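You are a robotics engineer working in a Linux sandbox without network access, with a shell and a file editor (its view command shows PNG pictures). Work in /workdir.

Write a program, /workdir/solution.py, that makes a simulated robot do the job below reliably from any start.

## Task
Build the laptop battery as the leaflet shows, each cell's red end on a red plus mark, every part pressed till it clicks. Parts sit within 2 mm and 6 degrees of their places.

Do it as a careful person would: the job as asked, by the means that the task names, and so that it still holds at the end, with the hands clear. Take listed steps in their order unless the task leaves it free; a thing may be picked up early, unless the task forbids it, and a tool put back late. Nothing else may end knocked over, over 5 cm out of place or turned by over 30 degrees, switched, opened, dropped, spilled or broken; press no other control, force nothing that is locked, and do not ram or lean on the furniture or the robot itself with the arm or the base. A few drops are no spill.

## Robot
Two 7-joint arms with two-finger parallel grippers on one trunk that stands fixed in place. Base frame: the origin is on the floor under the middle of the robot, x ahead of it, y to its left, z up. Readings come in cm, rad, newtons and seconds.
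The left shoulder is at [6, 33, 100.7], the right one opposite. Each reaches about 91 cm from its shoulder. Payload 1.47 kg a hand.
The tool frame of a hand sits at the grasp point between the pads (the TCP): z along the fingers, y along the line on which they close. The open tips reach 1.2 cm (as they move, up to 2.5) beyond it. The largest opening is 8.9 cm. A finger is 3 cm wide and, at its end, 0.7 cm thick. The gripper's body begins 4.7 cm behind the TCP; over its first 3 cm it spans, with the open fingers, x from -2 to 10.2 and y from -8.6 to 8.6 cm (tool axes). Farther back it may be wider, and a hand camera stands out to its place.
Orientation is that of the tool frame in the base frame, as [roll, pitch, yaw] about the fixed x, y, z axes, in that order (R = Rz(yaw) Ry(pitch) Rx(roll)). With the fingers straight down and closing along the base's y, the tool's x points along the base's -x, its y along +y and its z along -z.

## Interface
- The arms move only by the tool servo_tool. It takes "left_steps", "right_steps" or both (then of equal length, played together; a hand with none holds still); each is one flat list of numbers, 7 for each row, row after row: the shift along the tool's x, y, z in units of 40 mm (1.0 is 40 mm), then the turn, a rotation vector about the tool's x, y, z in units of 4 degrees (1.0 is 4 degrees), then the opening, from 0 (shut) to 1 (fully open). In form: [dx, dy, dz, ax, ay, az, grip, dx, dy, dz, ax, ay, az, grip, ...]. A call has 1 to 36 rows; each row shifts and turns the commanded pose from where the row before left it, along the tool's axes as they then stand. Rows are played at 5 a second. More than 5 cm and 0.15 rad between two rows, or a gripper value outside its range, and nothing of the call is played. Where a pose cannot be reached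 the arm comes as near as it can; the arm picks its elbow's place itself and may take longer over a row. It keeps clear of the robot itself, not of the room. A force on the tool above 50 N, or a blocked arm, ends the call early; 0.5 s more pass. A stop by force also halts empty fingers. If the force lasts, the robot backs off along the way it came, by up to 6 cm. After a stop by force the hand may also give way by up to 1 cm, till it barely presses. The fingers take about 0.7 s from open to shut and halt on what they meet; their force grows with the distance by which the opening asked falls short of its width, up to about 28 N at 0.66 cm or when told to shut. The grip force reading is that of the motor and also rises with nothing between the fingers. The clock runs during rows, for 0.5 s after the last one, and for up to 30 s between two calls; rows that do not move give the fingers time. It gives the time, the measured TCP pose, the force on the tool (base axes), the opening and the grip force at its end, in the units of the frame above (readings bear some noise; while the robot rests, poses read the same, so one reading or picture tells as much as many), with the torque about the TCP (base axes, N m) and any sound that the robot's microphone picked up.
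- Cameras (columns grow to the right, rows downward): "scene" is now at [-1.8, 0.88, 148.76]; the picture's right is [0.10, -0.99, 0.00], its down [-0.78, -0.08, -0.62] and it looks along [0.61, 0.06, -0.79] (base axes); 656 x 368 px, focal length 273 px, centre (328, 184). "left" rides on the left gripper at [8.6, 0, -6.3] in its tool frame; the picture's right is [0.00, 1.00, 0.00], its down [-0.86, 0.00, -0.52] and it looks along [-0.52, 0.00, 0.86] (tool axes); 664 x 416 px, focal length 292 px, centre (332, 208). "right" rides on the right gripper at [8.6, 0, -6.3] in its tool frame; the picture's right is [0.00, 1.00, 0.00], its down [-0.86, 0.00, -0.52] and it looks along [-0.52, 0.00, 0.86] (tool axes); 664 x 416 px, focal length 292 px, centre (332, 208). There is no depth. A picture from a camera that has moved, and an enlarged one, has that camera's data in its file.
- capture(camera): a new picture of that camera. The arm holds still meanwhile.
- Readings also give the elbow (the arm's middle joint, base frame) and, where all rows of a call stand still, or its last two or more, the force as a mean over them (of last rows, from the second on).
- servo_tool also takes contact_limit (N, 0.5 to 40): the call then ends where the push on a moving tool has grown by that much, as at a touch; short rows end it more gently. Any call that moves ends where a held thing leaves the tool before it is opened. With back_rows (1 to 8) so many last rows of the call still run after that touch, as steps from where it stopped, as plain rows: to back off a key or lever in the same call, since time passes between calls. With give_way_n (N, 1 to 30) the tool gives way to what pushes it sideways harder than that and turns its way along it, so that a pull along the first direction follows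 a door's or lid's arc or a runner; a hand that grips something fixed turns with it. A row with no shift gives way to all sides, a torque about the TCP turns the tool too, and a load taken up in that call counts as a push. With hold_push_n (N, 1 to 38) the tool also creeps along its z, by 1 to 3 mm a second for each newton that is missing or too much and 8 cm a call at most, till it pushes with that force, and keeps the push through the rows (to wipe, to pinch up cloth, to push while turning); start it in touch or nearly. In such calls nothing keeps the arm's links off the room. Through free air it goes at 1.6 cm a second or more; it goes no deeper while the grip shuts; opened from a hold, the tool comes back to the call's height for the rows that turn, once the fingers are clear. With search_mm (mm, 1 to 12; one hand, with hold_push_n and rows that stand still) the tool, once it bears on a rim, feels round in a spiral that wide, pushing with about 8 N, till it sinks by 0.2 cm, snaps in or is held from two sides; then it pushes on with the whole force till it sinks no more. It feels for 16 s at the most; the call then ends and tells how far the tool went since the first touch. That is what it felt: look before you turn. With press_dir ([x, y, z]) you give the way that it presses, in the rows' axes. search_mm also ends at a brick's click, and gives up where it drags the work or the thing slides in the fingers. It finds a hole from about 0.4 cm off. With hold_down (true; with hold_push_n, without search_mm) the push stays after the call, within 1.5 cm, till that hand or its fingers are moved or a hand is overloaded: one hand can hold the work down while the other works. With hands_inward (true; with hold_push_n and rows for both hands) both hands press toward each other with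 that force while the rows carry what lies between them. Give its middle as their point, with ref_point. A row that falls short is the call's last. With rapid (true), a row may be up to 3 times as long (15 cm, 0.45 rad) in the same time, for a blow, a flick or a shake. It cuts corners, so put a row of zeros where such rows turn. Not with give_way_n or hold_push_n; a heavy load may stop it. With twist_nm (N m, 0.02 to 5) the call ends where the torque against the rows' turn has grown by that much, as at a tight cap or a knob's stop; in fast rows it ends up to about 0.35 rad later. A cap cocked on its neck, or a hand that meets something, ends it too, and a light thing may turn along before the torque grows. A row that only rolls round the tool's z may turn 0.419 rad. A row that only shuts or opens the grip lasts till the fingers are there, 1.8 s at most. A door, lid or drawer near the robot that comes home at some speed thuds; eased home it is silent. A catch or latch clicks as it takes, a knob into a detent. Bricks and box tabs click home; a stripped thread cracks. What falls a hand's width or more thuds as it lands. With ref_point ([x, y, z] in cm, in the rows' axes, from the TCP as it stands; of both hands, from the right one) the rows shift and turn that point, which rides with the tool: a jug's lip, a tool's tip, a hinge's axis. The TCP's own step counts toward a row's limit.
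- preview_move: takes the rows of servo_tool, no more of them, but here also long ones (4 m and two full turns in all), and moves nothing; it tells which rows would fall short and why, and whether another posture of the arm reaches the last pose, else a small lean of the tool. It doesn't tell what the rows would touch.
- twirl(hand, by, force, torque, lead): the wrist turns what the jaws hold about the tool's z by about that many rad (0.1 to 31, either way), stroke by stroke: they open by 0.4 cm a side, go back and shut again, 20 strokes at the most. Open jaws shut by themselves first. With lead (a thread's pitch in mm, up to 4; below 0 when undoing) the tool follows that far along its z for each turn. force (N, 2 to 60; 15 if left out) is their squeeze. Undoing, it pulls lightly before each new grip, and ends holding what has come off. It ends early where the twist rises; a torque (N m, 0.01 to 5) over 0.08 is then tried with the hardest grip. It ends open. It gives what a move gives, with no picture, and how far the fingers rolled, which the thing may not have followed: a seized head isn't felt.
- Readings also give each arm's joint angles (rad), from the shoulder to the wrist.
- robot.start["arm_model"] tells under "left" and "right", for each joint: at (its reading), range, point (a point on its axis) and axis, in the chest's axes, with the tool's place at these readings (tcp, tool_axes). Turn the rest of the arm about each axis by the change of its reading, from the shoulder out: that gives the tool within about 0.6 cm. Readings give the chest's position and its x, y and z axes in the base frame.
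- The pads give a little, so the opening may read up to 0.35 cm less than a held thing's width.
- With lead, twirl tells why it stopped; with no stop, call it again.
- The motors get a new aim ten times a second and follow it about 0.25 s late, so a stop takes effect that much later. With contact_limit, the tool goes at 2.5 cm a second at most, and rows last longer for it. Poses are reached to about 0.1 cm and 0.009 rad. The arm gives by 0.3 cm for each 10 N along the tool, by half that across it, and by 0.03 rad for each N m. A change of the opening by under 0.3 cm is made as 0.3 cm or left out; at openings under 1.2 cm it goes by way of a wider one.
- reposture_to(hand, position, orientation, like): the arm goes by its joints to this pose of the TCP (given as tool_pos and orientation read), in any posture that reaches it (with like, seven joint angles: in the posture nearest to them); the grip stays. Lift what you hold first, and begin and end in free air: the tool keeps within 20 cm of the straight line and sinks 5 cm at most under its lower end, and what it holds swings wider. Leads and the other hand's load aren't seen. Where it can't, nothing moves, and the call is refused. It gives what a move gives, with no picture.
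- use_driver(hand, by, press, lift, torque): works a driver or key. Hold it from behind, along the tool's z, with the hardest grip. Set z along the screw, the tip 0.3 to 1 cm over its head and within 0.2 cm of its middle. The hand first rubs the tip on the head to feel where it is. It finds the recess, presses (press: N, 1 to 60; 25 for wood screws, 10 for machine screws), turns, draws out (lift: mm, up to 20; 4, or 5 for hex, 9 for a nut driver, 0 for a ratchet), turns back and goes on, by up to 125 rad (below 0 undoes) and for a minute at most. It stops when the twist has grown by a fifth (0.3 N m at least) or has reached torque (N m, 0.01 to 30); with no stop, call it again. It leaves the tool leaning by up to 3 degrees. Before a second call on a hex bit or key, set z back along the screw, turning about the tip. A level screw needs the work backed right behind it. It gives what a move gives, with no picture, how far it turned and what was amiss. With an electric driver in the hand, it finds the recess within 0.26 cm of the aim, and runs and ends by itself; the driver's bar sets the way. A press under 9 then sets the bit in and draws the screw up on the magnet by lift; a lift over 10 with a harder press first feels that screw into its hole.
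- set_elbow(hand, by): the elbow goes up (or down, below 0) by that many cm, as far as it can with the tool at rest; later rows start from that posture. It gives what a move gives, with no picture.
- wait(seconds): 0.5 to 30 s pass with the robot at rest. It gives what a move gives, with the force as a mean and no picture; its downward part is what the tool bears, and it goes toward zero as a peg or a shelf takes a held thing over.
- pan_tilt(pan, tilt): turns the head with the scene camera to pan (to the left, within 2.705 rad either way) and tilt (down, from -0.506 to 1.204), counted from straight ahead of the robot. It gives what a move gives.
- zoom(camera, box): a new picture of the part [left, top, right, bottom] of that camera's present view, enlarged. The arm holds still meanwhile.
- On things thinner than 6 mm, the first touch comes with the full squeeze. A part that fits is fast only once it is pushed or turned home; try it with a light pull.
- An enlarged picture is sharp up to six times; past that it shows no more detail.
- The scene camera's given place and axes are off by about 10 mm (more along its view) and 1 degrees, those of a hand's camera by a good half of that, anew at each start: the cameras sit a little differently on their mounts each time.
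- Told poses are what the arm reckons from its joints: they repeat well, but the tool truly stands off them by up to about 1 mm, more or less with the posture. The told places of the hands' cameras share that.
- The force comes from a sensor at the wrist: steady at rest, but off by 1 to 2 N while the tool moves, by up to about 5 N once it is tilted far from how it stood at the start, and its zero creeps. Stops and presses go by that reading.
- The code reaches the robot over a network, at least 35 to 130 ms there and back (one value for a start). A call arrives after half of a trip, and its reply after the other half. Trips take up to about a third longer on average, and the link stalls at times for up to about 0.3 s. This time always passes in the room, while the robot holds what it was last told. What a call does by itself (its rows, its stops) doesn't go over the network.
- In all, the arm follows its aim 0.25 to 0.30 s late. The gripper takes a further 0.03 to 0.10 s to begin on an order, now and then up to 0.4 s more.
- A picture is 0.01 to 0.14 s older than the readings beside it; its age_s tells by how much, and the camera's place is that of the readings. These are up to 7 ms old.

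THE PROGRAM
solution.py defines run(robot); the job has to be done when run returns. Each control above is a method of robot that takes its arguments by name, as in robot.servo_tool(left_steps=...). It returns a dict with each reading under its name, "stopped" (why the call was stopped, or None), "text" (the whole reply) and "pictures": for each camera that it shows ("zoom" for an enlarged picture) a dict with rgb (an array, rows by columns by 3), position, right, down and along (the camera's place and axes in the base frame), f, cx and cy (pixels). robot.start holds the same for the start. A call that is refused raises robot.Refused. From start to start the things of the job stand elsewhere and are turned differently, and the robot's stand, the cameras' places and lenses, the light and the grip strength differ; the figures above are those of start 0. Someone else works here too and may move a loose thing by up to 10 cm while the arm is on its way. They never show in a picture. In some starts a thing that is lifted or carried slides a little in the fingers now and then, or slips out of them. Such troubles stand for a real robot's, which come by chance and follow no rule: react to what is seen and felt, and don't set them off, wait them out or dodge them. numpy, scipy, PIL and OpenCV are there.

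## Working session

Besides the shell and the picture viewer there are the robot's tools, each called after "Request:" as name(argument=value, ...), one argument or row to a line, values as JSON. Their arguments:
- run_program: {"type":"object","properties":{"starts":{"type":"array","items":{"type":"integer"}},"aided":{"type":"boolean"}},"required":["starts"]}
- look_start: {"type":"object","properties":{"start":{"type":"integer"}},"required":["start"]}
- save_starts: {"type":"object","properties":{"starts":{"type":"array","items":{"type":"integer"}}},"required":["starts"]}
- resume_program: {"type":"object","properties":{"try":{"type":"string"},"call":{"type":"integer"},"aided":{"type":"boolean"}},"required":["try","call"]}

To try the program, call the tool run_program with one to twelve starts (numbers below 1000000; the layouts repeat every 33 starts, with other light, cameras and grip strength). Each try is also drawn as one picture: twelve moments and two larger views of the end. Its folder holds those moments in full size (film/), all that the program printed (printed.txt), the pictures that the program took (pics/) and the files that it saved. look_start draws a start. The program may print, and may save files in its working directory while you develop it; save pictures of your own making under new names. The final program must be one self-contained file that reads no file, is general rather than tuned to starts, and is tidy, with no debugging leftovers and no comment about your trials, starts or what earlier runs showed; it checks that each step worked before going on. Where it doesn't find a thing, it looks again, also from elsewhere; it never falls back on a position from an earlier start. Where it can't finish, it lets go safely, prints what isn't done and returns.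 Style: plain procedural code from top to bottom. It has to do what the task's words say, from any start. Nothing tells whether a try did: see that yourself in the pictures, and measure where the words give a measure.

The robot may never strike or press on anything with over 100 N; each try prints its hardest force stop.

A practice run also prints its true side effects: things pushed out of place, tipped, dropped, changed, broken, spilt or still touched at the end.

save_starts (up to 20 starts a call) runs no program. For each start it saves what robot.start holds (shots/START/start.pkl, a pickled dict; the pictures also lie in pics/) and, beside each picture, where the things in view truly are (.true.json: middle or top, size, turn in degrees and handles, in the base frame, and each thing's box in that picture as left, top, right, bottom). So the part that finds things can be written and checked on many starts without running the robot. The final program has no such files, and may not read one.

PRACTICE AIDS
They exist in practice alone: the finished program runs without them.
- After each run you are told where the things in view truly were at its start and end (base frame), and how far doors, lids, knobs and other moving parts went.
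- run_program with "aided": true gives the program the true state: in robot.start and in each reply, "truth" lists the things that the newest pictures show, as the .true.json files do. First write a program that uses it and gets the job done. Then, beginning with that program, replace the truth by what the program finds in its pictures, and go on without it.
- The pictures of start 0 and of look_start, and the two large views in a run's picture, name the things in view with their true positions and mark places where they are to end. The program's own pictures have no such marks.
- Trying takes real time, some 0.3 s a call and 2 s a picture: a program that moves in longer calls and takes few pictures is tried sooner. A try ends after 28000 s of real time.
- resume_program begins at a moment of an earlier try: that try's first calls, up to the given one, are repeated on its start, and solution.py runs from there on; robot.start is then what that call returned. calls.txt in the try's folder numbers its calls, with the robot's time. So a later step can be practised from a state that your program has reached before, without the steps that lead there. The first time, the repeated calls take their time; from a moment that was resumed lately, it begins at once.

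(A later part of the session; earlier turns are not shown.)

```bash
cd /workdir; cat src/e_cal.py src/f_see.py
```

```text
# ---------------------------------------------------------------- tray and camera calibration

def spot_tray(view, height):
    """The tray's rough pose from its six red squares, or None."""
    cell, frame = 0.1, pose((*view["camera"][:2, 3], height + TRAY_FLOOR))
    image, valid, xy = top_view(view, frame, (-35, 35, -35, 35), cell)
    squares = blobs(morph(is_red(image) & valid, cv2.MORPH_CLOSE, 0.4, cell), cell, 0.3, 2.2)
    spots = np.array([xy[square].mean(axis=0) @ (1, 1j) for square in squares])
    marks = PLUS_MARKS[:, :2] @ (1, 1j)
    best, found = 0.0, None
    for first, last in itertools.permutations(spots, 2):
        scale = (last - first) / (marks[2] - marks[0])
        if not 0.8 < abs(scale) < 1.25:
            continue
        origin = first - scale * marks[0]
        matches = np.sum(np.abs((origin + scale * marks)[:, None] - spots).min(axis=1) < 0.7)
        if matches < 5:
            continue
        guess = frame @ pose((origin.real, origin.imag, -TRAY_FLOOR)) @ turned("z", np.degrees(np.angle(scale)))
        ends = apply(guess, grid((13.2 * abs(scale), -8.5 * abs(scale)), (-0.4, 0.4), (TRAY_FLOOR,)))
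        shade = sample(view["rgb"], project(view, ends)[None]).mean(axis=(0, 2))
        score = matches + shade[:2].mean() - shade[2:].mean()
        if score > best:
            best, found = score, guess
    return found


def plus_pixels(view, guess):
    """The middles of the white crosses that show clearly: (mark's number, pixel)."""
    cell = 0.025
    arm = np.abs(np.arange(-0.5 + cell / 2, 0.5, cell))
    bar = (arm[:, None] < 0.36) & (arm[None, :] < 0.085)
    cross = cv2.GaussianBlur((bar | bar.T).astype(np.float32), (0, 0), 1.5)
    found = []
    for number, mark in enumerate(PLUS_MARKS):
        frame = guess @ pose(mark)
        image, valid, _ = top_view(view, frame, (-1.1, 1.1, -1.1, 1.1), cell)
        match = cv2.matchTemplate(np.ascontiguousarray(image[..., 1]), cross, cv2.TM_CCOEFF_NORMED)
        if valid.all() and match.max() > 0.85:
            weight = np.maximum(match - match.max() + 0.05, 0)
            row, column = [(weight * index).sum() / weight.sum() for index in np.indices(match.shape)]
            offset = (np.array([column, row]) - (len(match) - 1) / 2) * cell
            found.append((number, project(view, apply(frame, (*offset, 0)))))
    return found


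def solve_camera(hand, sightings, height=None):
    """Fits the camera's mounting error and the tray's pose to the crosses seen."""
    guess = tray[hand]

    def tray_of(values):
        return guess @ nudge(np.r_[values[6:9], 0, 0, values[9]])

    def misses(values):
        marks = apply(tray_of(values), PLUS_MARKS)
        rows = [0.01 * values[:3], values[3:6]]
        for view, number, pixel in sightings:
            camera = view["told"] @ nudge(values[:6])
            miss = project({**view, "camera": camera}, marks[number]) - pixel
            rows.append(miss * 25 / view["f"])
        if height is not None:
            rows.append([5 * (tray_of(values)[2, 3] - height)])
        return np.concatenate(rows)

    solution = least_squares(misses, np.zeros(10), loss="soft_l1", f_scale=0.05)
    lens[hand], tray[hand] = nudge(solution.x[:6]), tray_of(solution.x)
    return np.median(np.abs(solution.fun))


def find_tray(robot, hand):
    """Looks over the bench ahead until the tray shows."""
    for x, y in ((55, 0), (55, 15), (55, -15), (68, 0), (45, 0)):
        if look_down(robot, hand, np.array([x, y, ROUGH_BENCH_HEIGHT]), 34, (0, 30, -30)):
            view = photograph(robot, hand)
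            view["rgb"] /= np.percentile(view["rgb"][view["free"] > 0], 80, axis=0)
            found = spot_tray(view, ROUGH_BENCH_HEIGHT)
            if found is not None:
                return found
    raise RuntimeError("the tray was not found")


def calibrate(robot, hand):
    """Learns the camera's true mounting, the colour cast and the tray's pose for this hand."""
    along = heading(tray[hand][:3, 0])
    middle = apply(tray[hand], PLUS_MARKS.mean(axis=0))
    sightings, mounts = [], []
    for yaw, pitch, shift in ((90, CAMERA_PITCH, 0), (90, CAMERA_PITCH, 11), (90, CAMERA_PITCH, -11),
                              (180, 5, 0), (-90, 5, 7), (-90, 5, -7), (0, 20, 0)):
        if not look_from(robot, hand, middle + shift * tray[hand][:3, 0], 26, [along + yaw], pitch):
            continue
        view = photograph(robot, hand, apply(tray[hand], corners((15, 6, 0.1))))
        mounts.append(inverse(read_tool(hand)) @ view["told"])
        if not sightings:
            image, valid, xy = top_view(view, tray[hand], (-16, 16, -7, 7), 0.1)
            pale = valid & (image.mean(axis=2) > np.percentile(image.mean(axis=2)[valid], 70))
            colour = np.median(image[pale], axis=0)
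            white[hand] = white[hand] * colour
            view["rgb"] /= colour
        guess = spot_tray(view, tray[hand][2, 3])
        if guess is not None and guess[:3, 0] @ tray[hand][:3, 0] > 0.9:
            sightings += [(view, number, pixel) for number, pixel in plus_pixels(view, guess)]
    if len(sightings) < 14 or solve_camera(hand, sightings) > 0.06:
        raise RuntimeError(f"the {hand} camera could not be calibrated on the tray")
    mean = np.mean(mounts, axis=0)
    mount[hand] = pose(mean[:3, 3], Rotation.from_matrix(mean[:3, :3]).as_matrix())

    # A touch on the tray's floor ties the heights seen to the finger tips.
    set_jaws(robot, hand, 0.0)
    for x in (0.0, 6.9, -6.9):
        for flip in (0, 180):
            floor = raised(tray[hand], TRAY_FLOOR + tip_reach(0)) @ pose((x, 0, 0)) @ tool_turn(flip)
            if travel(robot, hand, raised(floor, 4)):
                servo(robot, hand, raised(floor, 1.2))
                touched = feel(robot, hand, raised(floor, -1.0))
                height = read_tool(hand)[2, 3] - tip_reach(0) - TRAY_FLOOR
                servo(robot, hand, raised(floor, 5))
                if touched and abs(height - tray[hand][2, 3]) < 0.6:
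                    solve_camera(hand, sightings, height)
                    set_jaws(robot, hand, FULL_OPENING)
                    return
    raise RuntimeError(f"the {hand} hand did not feel the tray's floor")


def prepare(robot):
    for store in (now, clicks, arms, world):
        store.clear()
    take_readings(robot.start)
    load_arms(robot.start)
    for hand in HANDS:
        aim[hand], jaws[hand] = read_tool(hand), FULL_OPENING
        mount[hand] = inverse(aim[hand]) @ told_camera(robot.start["pictures"][hand])
        lens[hand], white[hand] = np.eye(4), np.full(3, 160, np.float32)
    for hand in HANDS:
        park(robot, hand)
    tray["left"] = find_tray(robot, "left")
    calibrate(robot, "left")
    park(robot, "left")
    tray["right"] = tray["left"]
    calibrate(robot, "right")
    strips = round((BENCH[1] - BENCH[0]) / MAP_CELL)
    world.update(bench=tray["right"], hand="right", leaflet=np.full(strips, BENCH[3]),
                 loose=[], seated=[], missed=[], laid=[])


# ---------------------------------------------------------------- seeing the parts

def ramp(value, nothing, full):
    return np.clip((value - nothing) / (full - nothing), 0, 1)


def likeness(colour, image):
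    """How much each pixel looks like the named surface."""
    red, green, blue = np.log(np.moveaxis(image, -1, 0) + 0.02)
    blueness = blue - (red + green) / 2
    if colour == "teal":
        return ramp(green - red, 0.25, 0.5) * ramp(blue - green, 0.1, 0.03) * ramp(blue - green, -0.16, -0.1)
    if colour == "green":
        return ramp(green - red, 0.1, 0.25) * ramp(blue - green, -0.05, -0.11)
    if colour == "red":
        return ramp(green - red, -0.35, -0.7)
    if colour == "yellow":
        return ramp(blueness, -0.15, -0.45) * ramp(green - red, -0.55, -0.4)
    if colour == "grey":
        return ramp(blueness, -0.015, 0.04) * ramp(blueness, 0.14, 0.08) * ramp(green, -1.3, -0.7)
    if colour == "dark":
        return ramp(green, 0.0, -1.3) * ramp(blueness, 0.3, 0.14)
    return ramp(green, -1.3, 0.0)


def box(half, middle=(0, 0, 0), rounding=0.0, chamfer=0.0):
    """Points that span a box whose upright edges are rounded and whose others are chamfered."""
    turns = np.radians(np.arange(0, 360, 22.5))
    ring = np.c_[np.cos(turns), np.sin(turns), 0 * turns]
    rims = [corners(np.array(half) - (rounding, rounding, drop))[:, None] + ring * (rounding - chamfer + drop)
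            for drop in (0.0, chamfer)]
    return np.unique(np.reshape(rims, (-1, 3)), axis=0) + middle


def barrel(start, end, radius):
    return np.array([(x, radius * np.cos(a), radius * np.sin(a))
                     for x in (start, end) for a in np.radians(np.arange(0, 360, 10))])


# The convex surfaces whose outlines are fitted to the pictures.
SURFACES = {
    "board": [("green", box((6.44, 0.795, 0.065), (0, 0, -0.335))), ("pale", box((0.47, 0.61, 0.19), (5.7, 0, 0)))],
    "block": [("yellow", box((1.39, 0.79, 0.8), rounding=0.12, chamfer=0.04))],
    "cell": [("teal", barrel(-3.23, 2.24, 0.875)), ("red", barrel(2.24, 3.235, 0.893))],
    "lid": [("dark", box((11.27, 3.39, 0.43), (0, 0, -0.04))), ("pale", box((5.03, 0.66, 0), (0, -2.2, 0.6)))],
    "foot": [("grey", box((1.18, 0.775, 0.535), rounding=0.17)),
             *[("grey", box((1.16, 0.755, 0), (0, 0, z), 0.17)) for z in (0.535, -0.535)]]}

# What tells a part from above: colour, least share of it, x from, x to, y from, y to.
PATTERNS = {
    "lid": [("dark", 0.5, -10.5, 9.5, -1.0, 3.0), ("pale", 0.45, -4.7, 4.7, -2.7, -1.7),
            ("dark", 0.5, -10.5, -5.8, -2.8, -1.5), ("dark", 0.5, 5.8, 10.5, -2.8, -1.5),
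            ("yellow", 0.03, 9.4, 11.5, 0.6, 3.4)],
    "board": [("green", 0.25, -6.2, -2.3, -0.6, 0.6), ("green", 0.2, 2.3, 5.0, -0.6, 0.6),
              ("pale", 0.4, 5.3, 6.1, -0.4, 0.4)],
    "cell": [("teal", 0.55, -3.1, 2.0, -0.7, 0.7), ("red", 0.45, 2.3, 3.2, -0.7, 0.7)],
    "block": [("yellow", 0.45, -1.4, 1.4, -0.8, 0.8)],
    "foot": [("grey", 0.5, -1.15, 1.15, -0.75, 0.75)]}


def outline(view, points):
    """Evenly spread points on the shape's outline in the view, and their outward normals."""
    pixels = project(view, points)
    ring = cv2.convexHull(pixels.astype(np.float32), returnPoints=False)[:, 0]
    ring = np.r_[ring, ring[0]]
    sides = np.diff(pixels[ring], axis=0)
    length = np.r_[0, np.cumsum(np.linalg.norm(sides, axis=1) + 1e-6)]
    count = int(np.clip(np.linalg.norm(np.ptp(points, axis=0)) * 12, 48, 120))
    spots = (np.arange(count) + 0.5) / count * length[-1]
    side = np.searchsorted(length, spots) - 1
    normals = sides[side, ::-1] * (1, -1) / np.diff(length)[side, None]
    return np.stack([np.interp(spots, length, axis) for axis in points[ring].T], axis=1), normals


def find_edges(view, colour, points, reach):
    """Looks across the shape's outline for the surface's edge.  Gives the outline's visible
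    points, the plane through the camera in which each one's edge lies, and its clearness."""
    points, normals = outline(view, points)
    local = apply(inverse(view["camera"]), points)
    scale = view["f"] / np.maximum(local[:, 2:], 0.5)
    step = max(0.02, 0.5 / np.median(scale))
    count = int(np.ceil(reach / step))
    offsets = np.arange(-count - 6, count + 7) * step * scale
    pixels = project(view, points)[:, None] + offsets[..., None] * normals[:, None]
    tangent = (normals[:, ::-1] * (1, -1) * scale * step)[:, None]
    profile = np.mean([sample(view["rgb"], pixels + k * tangent) for k in range(-3, 4)], axis=0)
    free = sample(view["free"], pixels) > 0

    inward = np.r_[np.ones(5), 0, 0, 0, -np.ones(5)] / 5
    contrast = correlate1d(likeness(colour, profile), inward, axis=1)
    slope = gaussian_filter1d(np.log(profile + 0.1), 1.2, axis=1, order=1)
    sharpness = np.linalg.norm(slope, axis=2) + 2 * np.ptp(slope, axis=2)
    if colour == "grey" and reach < 0.3:
        # Shaded grey has no tint, but its edges are crisper than those of shadows.
        step_up = slope.mean(axis=2)
        contrast = np.maximum(contrast, 9 * np.abs(step_up - gaussian_filter1d(step_up, 4, axis=1)))
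    score = (sharpness * np.maximum(contrast, 0) * minimum_filter1d(free, 13, axis=1))[:, 6:-6]
    best, rows = score.argmax(axis=1) + 6, np.arange(len(points))
    near = best[:, None] + np.arange(-2, 3)
    peak = sharpness[rows[:, None], near] ** 3 + 1e-12
    found = project(view, points) + normals * ((offsets[rows[:, None], near] * peak).sum(1) / peak.sum(1))[:, None]
    planes = np.c_[normals, -np.sum(normals * (found - view["centre"]), axis=1) / view["f"]]
    planes = planes / np.linalg.norm(planes, axis=1, keepdims=True) @ view["camera"][:3, :3].T
    planes = np.c_[planes, -planes @ view["camera"][:3, 3]]
    clear = ramp(contrast[rows, best], 0.05, 0.25) * ramp(sharpness[rows, best], 0.01, 0.03) * (score.max(axis=1) > 0)
    visible = free[:, count:count + 13].all(axis=1)
    return points[visible], planes[visible], clear[visible]


def faces(view, frame, points):
    """Whether the surface is turned to the camera; a flat one shows from its outer side only."""
    eye = apply(inverse(frame), view["camera"][:3, 3])
    return np.ptp(points[:, 2]) > 0 or eye[2] * np.sign(points[0, 2]) > 0.3 * np.linalg.norm(eye)


def fit_part(kind, guess, views, slack, reach=0.6, swell=0.001):
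    """Fits the part's outline to the views.  The slack says how far the pose may leave the
    guess along and about its own axes (cm, degrees), the swell how far blur may shift all
    edges outward.  Gives the pose and the share of the outline that lies on an edge."""
    stiffness = (0.1 / np.r_[slack[:3], np.radians(slack[3:]), swell]) ** 2
    change, share = np.zeros(7), 0.0
    for width in np.r_[reach, np.geomspace(reach, 0.12, 5)]:
        frame = guess @ nudge(change[:6])
        found = [find_edges(view, colour, apply(frame, points), width)
                 for view in views for colour, points in SURFACES[kind] if faces(view, frame, points)]
        points, planes, clear = (np.concatenate(column) for column in zip(*found))
        if clear.sum() < 8:
            share = 0.0
            continue
        misses = np.sum(points * planes[:, :3], axis=1) + planes[:, 3] + change[6]
        turning = np.cross(points - frame[:3, 3], planes[:, :3])
        slopes = np.c_[planes[:, :3] @ guess[:3, :3], turning @ guess[:3, :3], np.ones(len(points))]
        step = np.zeros(7)
        for spread in width * np.array([0.6, 0.4, 0.25, 0.25]):
            weights = clear / (1 + ((misses + slopes @ step) / spread) ** 2) ** 2
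            step = -np.linalg.solve(slopes.T * weights @ slopes + np.diag(stiffness),
                                    slopes.T * weights @ misses + stiffness * change)
        change += step
        share = np.mean(clear * np.exp(-((misses + slopes @ step) / 0.08) ** 2))
    return guess @ nudge(change[:6]), share
```

```bash
cd /workdir; cat src/g_map.py src/h_look.py src/i_plan.py
```

```text
# ---------------------------------------------------------------- what lies on the bench

def bench_view(view, level, cell):
    return top_view(view, raised(world["bench"], level), BENCH, cell)


def note_leaflet(view):
    """Notes, for each strip of the bench, where the leaflet's foot stands behind the work board."""
    image, valid, xy = bench_view(view, TABLE_LEVEL, MAP_CELL)
    paper = (image[..., 2] < 1.02 * image[..., :2].mean(axis=2)) & (image[..., 1] > 0.45)
    paper = morph(paper & valid & (xy[..., 1] > WORK_BOARD[3] + 0.6), cv2.MORPH_OPEN, 0.5, MAP_CELL)
    for sheet in blobs(paper, MAP_CELL, 12, np.inf):
        foot = minimum_filter1d(np.where(sheet, xy[..., 1], np.inf).min(axis=0), 15)
        world["leaflet"] = np.minimum(world["leaflet"], foot)


def height_map(without=None, loose=True):
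    """The height of whatever stands on the bench, in the tray's frame."""
    ys = np.arange(BENCH[2] + MAP_CELL / 2, BENCH[3], MAP_CELL)
    heights = np.clip((ys[:, None] - world["leaflet"]) * LEAFLET_SLOPE, 0, LEAFLET_HEIGHT) + TABLE_LEVEL
    solids = [grid(area[:2], area[2:4], area[4:]) for area in FITTINGS]
    for part in world["seated"] + [part for part in world["loose"] if loose and part is not without]:
        frame = inverse(world["bench"]) @ part["pose"]
        solids.append(apply(frame, corners(HALF[part["kind"]])))
        if part["kind"] == "lid":
            solids.append(apply(frame, corners(RIDGE_HALF) + RIDGE_MIDDLE))
    tops = np.full(heights.shape, TABLE_LEVEL, np.float32)
    for solid in sorted(solids, key=lambda solid: solid[:, 2].max()):
        cells = ((solid[:, :2] - (BENCH[0], BENCH[2])) / MAP_CELL).astype(np.int32)
        cv2.fillConvexPoly(tops, cv2.convexHull(cells), solid[:, 2].max())
    return np.maximum(heights, tops).astype(np.float32)


def widened(heights, margin):
    size = 2 * round(margin / MAP_CELL) + 1
    return cv2.dilate(heights, cv2.getStructuringElement(cv2.MORPH_ELLIPSE, (size, size)))


def headroom(heights, points):
    """How high each point (base frame) stands over the height map."""
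    local = apply(inverse(world["bench"]), points)
    cells = ((local[..., :2] - (BENCH[0], BENCH[2])) / MAP_CELL).astype(int)
    cells = np.clip(cells, 0, np.array(heights.shape[::-1]) - 1)
    return local[..., 2] - heights[cells[..., 1], cells[..., 0]]


def match_pattern(kind, shares, valid, cell):
    """For each pixel, how well the part's pattern lies there, and at what heading."""
    size = int(np.hypot(*HALF[kind][:2]) / cell) + 5
    offsets = np.stack(np.meshgrid(*[np.arange(-size, size + 1) * cell] * 2), axis=-1) @ (1, 1j)

    def mean_over(image, local, area, margin=0.0):
        inside = (ramp(np.minimum(local.real - area[0], area[1] - local.real) + margin, -cell / 2, cell / 2)
                  * ramp(np.minimum(local.imag - area[2], area[3] - local.imag) + margin, -cell / 2, cell / 2))
        return cv2.filter2D(image, -1, (inside / inside.sum()).astype(np.float32), borderType=cv2.BORDER_CONSTANT)

    headings = np.arange(0, 360 if len(PATTERNS[kind]) > 1 else 180, 10)
    scores = []
    for degrees in headings:
        local = offsets * np.exp(-1j * np.radians(degrees))
        gains = [mean_over(shares[colour], local, area) - least for colour, least, *area in PATTERNS[kind]]
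        if kind == "foot":
            gains[0] -= 1.5 * ramp(mean_over(shares["grey"], local, PATTERNS[kind][0][2:], 0.9), 0.55, 1)
        scores.append(np.where(np.min(gains, axis=0) > 0, np.mean(gains, axis=0), 0))
    return np.max(scores, axis=0) * valid, headings[np.argmax(scores, axis=0)]


def hides(view, part, point, margin):
    """Whether the part, grown by the margin, covers the point in this view."""
    shape = project(view, apply(part["pose"], corners(np.array(HALF[part["kind"]]) + (margin, margin, 0))))
    return cv2.pointPolygonTest(cv2.convexHull(shape.astype(np.float32)), project(view, point).tolist(), False) > 0


def in_sight(view, part):
    half = np.array(HALF[part["kind"]]) + 0.3
    points = grid(np.linspace(-1, 1, 9), np.linspace(-1, 1, 3), (0,)) * half
    return sample(view["free"], project(view, apply(part["pose"], points))[None]).mean()


def find_parts(view):
    """The loose parts that show in a view from above."""
    cell, level = 0.25, 1.0
    image, valid, xy = bench_view(view, level, cell)
    valid &= xy[..., 1] < np.interp(xy[..., 0], np.linspace(*BENCH[:2], len(world["leaflet"])), world["leaflet"]) + 1
    left, top, width, height = cv2.boundingRect(valid.astype(np.uint8))
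    image, valid, xy = (array[top:top + height, left:left + width] for array in (image, valid, xy))
    spots = apply(world["bench"], np.dstack([xy, np.full(valid.shape, level)]))
    ground = spots[..., 2] - headroom(widened(height_map(loose=False), 0.4), spots)
    shares = {colour: likeness(colour, image) * valid for pattern in PATTERNS.values() for colour, *_ in pattern}

    # The feet differ from the work board by a faint tint only, so the board's own tint is taken out.
    bare = valid & (np.ptp(image, axis=2) < 0.04 * image[..., 1]) & (np.abs(ground - world["bench"][2, 3]) < 0.2)
    weight = bare[..., None] + np.full(3, 1e-3, np.float32)
    tint = cv2.GaussianBlur(np.where(bare[..., None], image, 1) * weight, (0, 0), 4 / cell)
    evened = image * cv2.GaussianBlur(weight, (0, 0), 4 / cell) / tint
    shares["grey"] = ramp(likeness("grey", evened), 0.42, 0.72) * ramp(evened[..., 1], 0.45, 0.55) * valid

    eye, found = view["camera"][:3, 3], []
    riser = {"kind": "riser", "pose": world["bench"] @ pose(RISER_MIDDLE)}
    closed = any(part["kind"] == "lid" for part in world["seated"])
    for kind in PATTERNS:
        if sum(part["kind"] == kind for part in world["seated"]) == len(SEATS[kind]):
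            continue
        scores, headings = match_pattern(kind, shares, valid, cell)
        peaks = np.argwhere((scores > 0) & (scores == cv2.dilate(scores, np.ones((5, 5), np.uint8))))
        for spot in sorted(map(tuple, peaks), key=lambda spot: -scores[spot]):
            others = [part for part in found + world["seated"] if part["kind"] == kind]
            if kind == "foot" and not closed:
                others = found + [{"kind": "tray", "pose": raised(world["bench"], HALF["tray"][2])}]
            if kind == "foot" and hides(view, riser, spots[spot], 0.35):
                continue
            if any(hides(view, other, spots[spot], 0.3 if other["kind"] == kind else 0.7) for other in others):
                continue
            middle = eye + (spots[spot] - eye) * (ground[spot] + HALF[kind][2] - eye[2]) / (spots[spot][2] - eye[2])
            guess = pose(middle, world["bench"][:3, :3]) @ turned("z", headings[spot])
            if kind != "lid":
                fitted, share = fit_part(kind, guess, [view], (1, 1, 0.05, 0.5, 0.5, 20))
                found.append({"kind": kind, "pose": fitted if share > 0.4 else guess})
                continue
            # Patches of the tray can pass for the lid, so its outline has to fit well.
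            fitted, share = best_fit(kind, lying_poses(kind, guess), [view], (1, 1, 0.05, 1, 0.5, 20))
            if share > 0.44:
                found.append({"kind": kind, "pose": fitted})
                break
    return [part for part in found if in_sight(view, part) > 0.85]


def note_parts(view):
    """Brings the list of loose parts up to date for the stretch of bench that the view shows."""
    note_leaflet(view)
    found = find_parts(view)
    kept = [old for old in world["loose"] if in_sight(view, old) < 1 and not any(
        new["kind"] == old["kind"] and hides(view, new, old["pose"][:3, 3], 0.4) for new in found)]
    world["loose"] = kept + found


# The sides from which a part is measured, from its heading: for each view, two good ones and two to make do with.
SIDE_VIEWS = {"board": [(90, 90, 0, 180), (-90, -90, 180, 0)], "cell": [(90, -90, 0, 180)], "lid": [(90, -90, 0, 180)],
              "block": [(90, -90, 0, 180), (0, 180, 45, -135)], "foot": [(90, -90, 0, 180), (0, 180, 45, -135)]}


def lying_poses(kind, rough):
    """The ways in which a part seen from above at this rough pose may lie."""
    level = pose(rough[:3, 3]) @ turned("z", heading(rough[:3, 0]))
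    if kind in ("block", "foot"):
        turns = [turned("zyz", [toward, 28, yaw - toward]) for toward in range(0, 360, 60) for yaw in (-20, 20)]
        turns += [turned("z", yaw) @ side for yaw in (-25, 0, 25) for side in (pose(), turned("x", 90), turned("y", 90))]
    else:
        turns = [turned("y", pitch) for pitch in (0, -10, 10)]
        turns += [turned("x", roll) for roll in {"board": (45, -45, 90, -90), "lid": (15, -15), "cell": ()}[kind]]
    return [raised(level, rise) @ turn for rise in (0, -0.7, 0.7) for turn in turns]


def unrolled(frame):
    """The frame rolled about its x until its y lies level and its z points upward."""
    return frame @ turned("x", np.degrees(np.arctan2(-frame[2, 1], frame[2, 2])))


def settle(kind, frame):
    """Of the poses in which a cell or a foot looks the same, the most upright one.
    A foot that the robot has laid down itself is known to lie as it was laid."""
    if kind == "cell":
        return unrolled(frame)
    laid = [other[:3, 2] for other in world["laid"] if np.linalg.norm(other[:2, 3] - frame[:2, 3]) < 2]
    top = np.array([0, 0, 0.4]) + (laid[-1] if laid else 0)
    return frame @ turned("x", 180) if kind == "foot" and frame[:3, 2] @ top < 0 else frame


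def best_fit(kind, guesses, views, slack):
    return max((fit_part(kind, guess, views, slack) for guess in guesses), key=lambda fit: fit[1])


def locate(kind, rough, views):
    """The part's whole pose from views of several sides, and how well it fits them."""
    slack = (2, 2, 2, 0.1 if kind == "cell" else 30, 30, 30)
    frame, share = fit_part(kind, best_fit(kind, lying_poses(kind, rough), views, slack)[0], views, slack, 0.25)
    up = max(np.vstack([frame[:3, :3].T, -frame[:3, :3].T]), key=lambda axis: axis[2])
    if kind in ("block", "foot") and angle(up, (0, 0, 1)) < 5:
        # So slight a tilt of so small a part is an error of the fit: it lies flat.
        frame = pose(frame[:3, 3], Rotation.from_rotvec(np.cross(up, (0, 0, 1))).as_matrix() @ frame[:3, :3])
    return settle(kind, frame), share


def block_sense(frame, views):
    """Which way up and round the block lies, by its dark fins; None while they do not show."""
    across = np.linspace(-0.6, 0.6, 31)
    patches = [(1, (0, 0, 1), grid(np.linspace(0.75, 1.25, 12), across, (0.8,)).reshape(12, 31, 3)),
               (1, (1, 0, 0), grid((1.39,), across, np.linspace(0.3, 0.7, 12)).reshape(31, 12, 3).swapaxes(0, 1)),
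               (-1, (1, 0, 0), grid((1.39,), across, np.linspace(-0.72, -0.5, 12)).reshape(31, 12, 3).swapaxes(0, 1))]
    options = [frame @ turned("zx", [yaw, roll]) for yaw in (0, 180) for roll in (0, 90, 180, 270)]
    scores = np.zeros(len(options))
    for number, option in enumerate(options):
        for sign, normal, points in patches:
            ripples = []
            for view in views:
                pixels, sight = project(view, apply(option, points)), view["camera"][:3, 3] - option[:3, 3]
                facing = angle(option[:3, :3] @ normal, sight / np.linalg.norm(sight)) < 68
                if facing and sample(view["free"], pixels).all():
                    profile = sample(view["rgb"], pixels)[..., 0].mean(axis=0)
                    ripples.append(np.abs(profile[2:] - profile[:-2]).mean() / profile.mean())
            if ripples:
                scores[number] += sign * (ramp(max(ripples), 0.05, 0.15) - 0.3)
    second, best = np.argsort(scores)[-2:]
    return options[best] if scores[best] > max(0.6, scores[second] + 0.5) else None


def picture_of(robot, hand, kind, frame, margin):
    return photograph(robot, hand, apply(frame, corners(np.array(HALF[kind]) + (margin, margin, 0))))


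def survey(robot, wide=False):
    """Looks the whole bench over; a wide survey also looks from other places."""
    for hand in hands_in_turn():
        take_over(robot, hand)
        set_jaws(robot, hand, FULL_OPENING)
        side = np.sign(apply(inverse(world["bench"]), arms[hand]["point"][0])[0])
        for x, y in ((32, -5), (30, 14), (6, 14), (6, -6), (10, -18)) if wide else ((19, 6), (19, -14)):
            if look_down(robot, hand, apply(world["bench"], (side * x, y, 0)), 32, (0, 20, -20, 180)):
                note_parts(photograph(robot, hand))


def examine(robot, hand, part):
    """Finds the part afresh from above, then measures it from two or three sides.
    Gives its new entry in the list of loose parts, or None if it is not there."""
    kind, middle = part["kind"], part["pose"][:3, 3]
    distance = 26 if kind == "lid" else 20
    outward = heading(middle - arms[hand]["point"][0])
    along = heading(part["pose"][:3, 0])
    yaws = [outward + turn for turn in (0, 45, -45, 90, -90, 135, -135)]
    if kind in ("lid", "board"):
        yaws = sorted((along + 90, along - 90), key=lambda yaw: -np.cos(np.radians(yaw - outward))) + yaws
    take_over(robot, hand)
    set_jaws(robot, hand, FULL_OPENING)
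    if not look_down(robot, hand, middle, distance, yaws):
        return None
    note_parts(photograph(robot, hand))
    near = [other for other in world["loose"]
            if other["kind"] == kind and np.linalg.norm((other["pose"][:3, 3] - middle)[:2]) < 3]
    if near:
        part = min(near, key=lambda other: np.linalg.norm(other["pose"][:3, 3] - middle))
    elif kind in ("lid", "board"):
        # Tipped over, these show poorly from straight above: the side views decide.
        world["loose"].append(part)
    else:
        return None
    rough, along = part["pose"], heading(part["pose"][:3, 0])
    views = [picture_of(robot, hand, kind, rough, 2.5)]
    for sides in along + np.array(SIDE_VIEWS[kind]):
        if any(look_from(robot, hand, rough[:3, 3], distance, pair) for pair in (sides[:2], sides[2:])):
            views.append(picture_of(robot, hand, kind, rough, 2.5))
    frame, share = locate(kind, rough, views)
    if share < 0.5:
        return None
    if kind == "block":
        sensed = block_sense(frame, views)
        for side in (180, 0, -90, 90):
            if sensed is None and look_from(robot, hand, frame[:3, 3], distance, [heading(frame[:3, 0]) + side], -12):
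                views.append(picture_of(robot, hand, kind, frame, 2.0))
                sensed = block_sense(frame, views)
        if sensed is None:
            return None
        frame = sensed
    # Whatever else was taken to lie in the same place was a patch of this part.
    part["pose"] = frame
    world["loose"] = [part] + [other for other in world["loose"] if np.any(
        np.abs(apply(inverse(frame), other["pose"][:3, 3])) > np.array(HALF[kind]) + 0.4)]
    return part


# ---------------------------------------------------------------- choosing a grasp

def within_reach(hand, *goals):
    return all(posture(hand, goal) is not None for goal in goals)


def seating_poses(kind, seat, held, leeway=0.0):
    """The tool poses that put the held part into the seat with the fingers clear of the tray."""
    in_part = inverse(held)
    width = 2 * np.abs(in_part[:3, 1]) @ (RIDGE_HALF if kind == "lid" else HALF[kind])
    tips = apply(in_part, grid((-1.6, 1.6), (0,), (tip_reach(width),)))
    lowest, least, most = SEAT_GRIP[kind]
    crosswise = abs(in_part[1, 1]) > 0.97 or kind in ("block", "foot") and abs(in_part[0, 1]) > 0.97
    if (not crosswise or in_part[2, 2] > -0.87 or tips[:, 2].min() < lowest - 0.05 - leeway
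            or not least - 0.1 - leeway < tips[:, 0].mean() < most + 0.1 + leeway):
        return []
    return [seat @ turned("z", yaw) @ in_part for yaw in ((0, 180) if kind == "foot" else (0,))]


def resting_leans(kind, held, width):
    """The tool's (cost, pitch, roll) with which the held part can be set down, best first.
    A part that does not end upright will have to be rolled over again."""
    if kind == "board" and abs(held[1, 2]) > TIPPED:
        # Leaned toward its bare side, a board that is held on edge falls flat.
        return [(0.0, 0, max((35, -35), key=lambda roll: (tool_turn(0, 0, roll) @ held)[2, 2]))]
    options = []
    for pitch in range(-20, 70, 5):
        tool = tool_turn(0, pitch)
        up = (tool @ held)[2, :3]
        if kind == "cell":
            up = np.array([up[0], 0.0, np.hypot(up[1], up[2])])
        # The part settles on the face through which its weight points.
        leaning = np.abs(up) / HALF[kind]
        other, face = np.argsort(leaning)[1:]
        tilt = np.degrees(np.arccos(min(abs(up[face]), 1.0)))
        settles = leaning[other] < 0.65 * leaning[face] and tilt < (35 if kind in ("block", "foot") else 12)
        rolls = (1.6, 1, 0 if up[2] > 0 else 2)[face]
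        drop = bottom(kind, tool @ held) - apply(tool, grid((-1.6, 1.6), (0,), (tip_reach(width),)))[:, 2].min()
        if settles and drop < 0.15:
            options.append((8 * rolls + 0.08 * tilt + 0.01 * abs(pitch) + 5 * max(drop + 0.1, 0), pitch, 0))
    return sorted(options)


def bottom(kind, frame):
    """The height of the part's lowest point."""
    if kind == "cell":
        return frame[2, 3] - abs(frame[2, 0]) * HALF[kind][0] - np.hypot(*frame[2, 1:3]) * HALF[kind][1]
    return frame[2, 3] - np.abs(frame[2, :3]) @ HALF[kind]


def grip_frames(kind, frame):
    """The pairs of sides that the fingers can take: a frame with y across them and z upward,
    the half sizes in that frame, and whether the fingers meet them along a line only."""
    middle, half = GRIP_BOX.get(kind, ((0, 0, 0), HALF[kind]))
    if kind == "board" and abs(frame[2, 1]) > TIPPED:
        # A board that leans is taken across its outermost edges, one that stands steeply by its upper half.
        level = raised(unrolled(frame), 0.3 if abs(frame[2, 1]) > 0.8 else -0.3)
        for yaw in (0, 180):
            yield level @ turned("z", yaw), np.abs(level[:3, :3].T @ frame[:3, :3]) @ half, True
        return
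    axes = np.vstack([np.eye(3), -np.eye(3)])
    for across in axes[[1, 4]] if kind in GRIP_BOX else axes:
        up = max((axis for axis in axes if axis @ across == 0), key=lambda axis: frame[2, :3] @ axis)
        if abs(frame[2, :3] @ across) < 0.62:
            turn = np.stack([np.cross(across, up), across, up], axis=1)
            yield frame @ pose(middle, turn), np.abs(turn.T) @ half, kind == "cell" and across[0] == 0


def grasp_options(part):
    """Every grasp that takes enough of the part and clears its surroundings, cheapest first:
    (cost, tool pose, opening, width, the part's pose in the tool's frame once gripped)."""
    kind = part["kind"]
    heights = height_map(without=part)
    tight, roomy = widened(heights, 0.1), widened(heights, 0.4)
    lowest = SEAT_GRIP[kind][0] - (RIDGE_MIDDLE[2] if kind == "lid" else 0)
    shifts = {"lid": (0, 1.8, 3.7), "board": (0, 0.7, 1.4, 2.1), "cell": (0, 0.9, 1.8)}.get(kind, (0, 0.5, 1.0))
    pitches = (0, 7, 14, 21, 28) + (45, 55) * (kind in ("block", "foot"))
    options = []
    for frame, half, round_sides in grip_frames(kind, part["pose"]):
        width = 2 * half[1]
        rolls = (0, 7, 14, 20) if round_sides else (0, 3, 6) if kind == "lid" else (0, 6)
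        roll_cost = 0.04 if round_sides else 0.5 if kind == "lid" else 0.2
        face = (grid(np.linspace(-half[0], half[0], 27), (0,), np.linspace(-0.24, 0, 5)) if round_sides else
                grid(np.linspace(-half[0], half[0], 27), (half[1],), np.linspace(-half[2], half[2], 9)))
        face_area = 2 * half[0] * (0.53 if round_sides else 2 * half[2])
        choices = grid(np.unique(np.outer(pitches, (1, -1))), np.unique(np.outer(rolls, (1, -1))),
                       np.unique(np.outer(shifts, (1, -1))), lowest + np.array([-0.75, -0.45, -0.2, 0, 0.15, 0.35]))
        pitch, roll, shift, low = choices.T
        turns = Rotation.from_euler("XY", np.c_[180 + roll, pitch], degrees=True).as_matrix()
        for gap, gap_cost in ((0.6, 0.0), (0.3, 0.4)):
            opening = width + 2 * gap
            fingers = np.einsum("nij,pj->npi", turns, finger_points(opening, width))
            depth = (low - fingers[..., 2].min(axis=1)) / turns[:, 2, 2]
            origins = np.outer(shift, (1, 0, 0)) + depth[:, None] * turns[:, :, 2]
            areas = []
            for side in (1, -1):
                on_pad = np.einsum("nji,npj->npi", turns, face * (1, side, 1) - origins[:, None])
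                covered = ramp(np.abs(on_pad[..., 0]), 1.65, 1.45) * ramp(on_pad[..., 2] - tip_reach(width), -0.05, -0.15)
                areas.append(covered.mean(axis=1) * face_area)
            area = np.min(areas, axis=0)
            fingers = apply(frame, fingers + origins[:, None])
            body = apply(frame, np.einsum("nij,pj->npi", turns, body_points(opening)) + origins[:, None])
            allowed = (area > 0.5) & (headroom(tight, fingers).min(axis=1) > 0.08) & (headroom(roomy, body).min(axis=1) > 0)
            cost = (gap_cost + 0.025 * np.abs(pitch) + roll_cost * np.abs(roll) + 0.2 * np.abs(shift)
                    + 3 * np.maximum(1.1 - area, 0) + 0.3 * np.abs(low - lowest) + 0.3 * (width > 2.2)
                    + 1.5 * ramp(headroom(roomy, fingers).min(axis=1), 0.14, 0.0))
            for k in np.flatnonzero(allowed):
                square = pose((shift[k], 0, 0)) @ tool_turn(0, pitch[k]) @ pose((0, 0, depth[k]))
                options.append((cost[k], frame @ pose(origins[k], turns[k]), opening, width,
                                inverse(frame @ square) @ part["pose"]))
    return sorted(options, key=lambda option: option[0])


def backed_off(tool, by):
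    """The tool moved as nearly upward as it can with the part staying between the fingers."""
    way = np.array([0.0, 0.0, 1.0]) - tool[2, 1] * tool[:3, 1]
    return pose(by * way / np.linalg.norm(way)) @ tool


def plan_grasp(part, seat):
    """The cheapest grasp and hand, preferring those from which the part can go straight
    into its seat: (hand, tool pose, opening, width, held pose), or None."""
    kind, best, least = part["kind"], None, np.inf
    for cost, tool, opening, width, held in grasp_options(part):
        if cost >= least:
            break
        cost += 2 * sum(np.linalg.norm((tool - missed) * (3, 3, 3, 1)) < 0.9 for missed in world["missed"])
        for hand in HANDS:
            own = cost + 0.2 * (hand != world["hand"])
            if own >= least or np.linalg.norm(apply(tool, (0, 0, -24.7)) - arms[hand]["point"][0]) > 73:
                continue
            goals = seating_poses(kind, tray[hand] @ pose(seat), held)
            direct = any(within_reach(hand, goal, raised(goal, HOVER)) for goal in goals)
            if not direct and own + RELAY_COST < least:
                own += RELAY_COST + min([option[0] for option in resting_leans(kind, held, width)] + [np.inf])
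            elif not direct:
                continue
            if own < least and within_reach(hand, tool, backed_off(tool, APPROACH)):
                best, least = (hand, tool, opening, width, held), own
    return best


def resting_places(hand, kind, held, width):
    """Tool poses that lay the held part on a free stretch of the work board, best first."""
    heights = height_map()
    flat = np.abs(heights) < 0.01
    room = -cv2.distanceTransform(flat.astype(np.uint8), cv2.DIST_L2, 5) * MAP_CELL
    heights = widened(heights, 0.4)
    hand_points = np.vstack([finger_points(width + 1.2, width)[::3] + (0, 0, -0.3), body_points(width + 1.2)])
    spots = apply(world["bench"], grid(np.arange(-30, 31, 1.5), np.arange(-16, 13, 1.0), (0,)))
    remote = np.array([max(span(either, spot) for either in HANDS) for spot in spots])
    spot_cost = 0.15 * np.maximum(remote - 62, 0) + 0.01 * np.linalg.norm(spots - world["bench"][:3, 3], axis=1)
    for laid in world["laid"]:
        spot_cost += 0.4 * (np.linalg.norm(spots - laid[:3, 3], axis=1) < 4)
    options = []
    for cost, pitch, roll in resting_leans(kind, held, width)[:3]:
        for yaw in range(0, 360, 30):
            turn = tool_turn(yaw, pitch, roll)
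            lowest = min(bottom(kind, turn @ held), apply(turn, hand_points)[:, 2].min() - 0.05)
            tool = pose(-(turn @ held)[:3, 3] * (1, 1, 0) - (0, 0, lowest)) @ turn
            outline_points = apply(tool, cargo_points(kind, held)) * (1, 1, 0)
            free = headroom(room, spots[:, None] + outline_points).min(axis=1)
            fits = headroom(heights, spots[:, None] + apply(tool, hand_points)).min(axis=1) > 0
            costs = cost + spot_cost + np.maximum(2.6 - free, 0) + 0.1 * abs(np.sin(np.radians(2 * yaw)))
            order = [k for k in np.argsort(costs) if fits[k] and free[k] > 0.5]
            options += [(costs[k], pose(spots[k]) @ tool) for k in order[:40:4]]
    for _, tool in sorted(options, key=lambda option: option[0]):
        if within_reach(hand, tool, raised(tool, HOVER + 0.5)):
            yield tool
```

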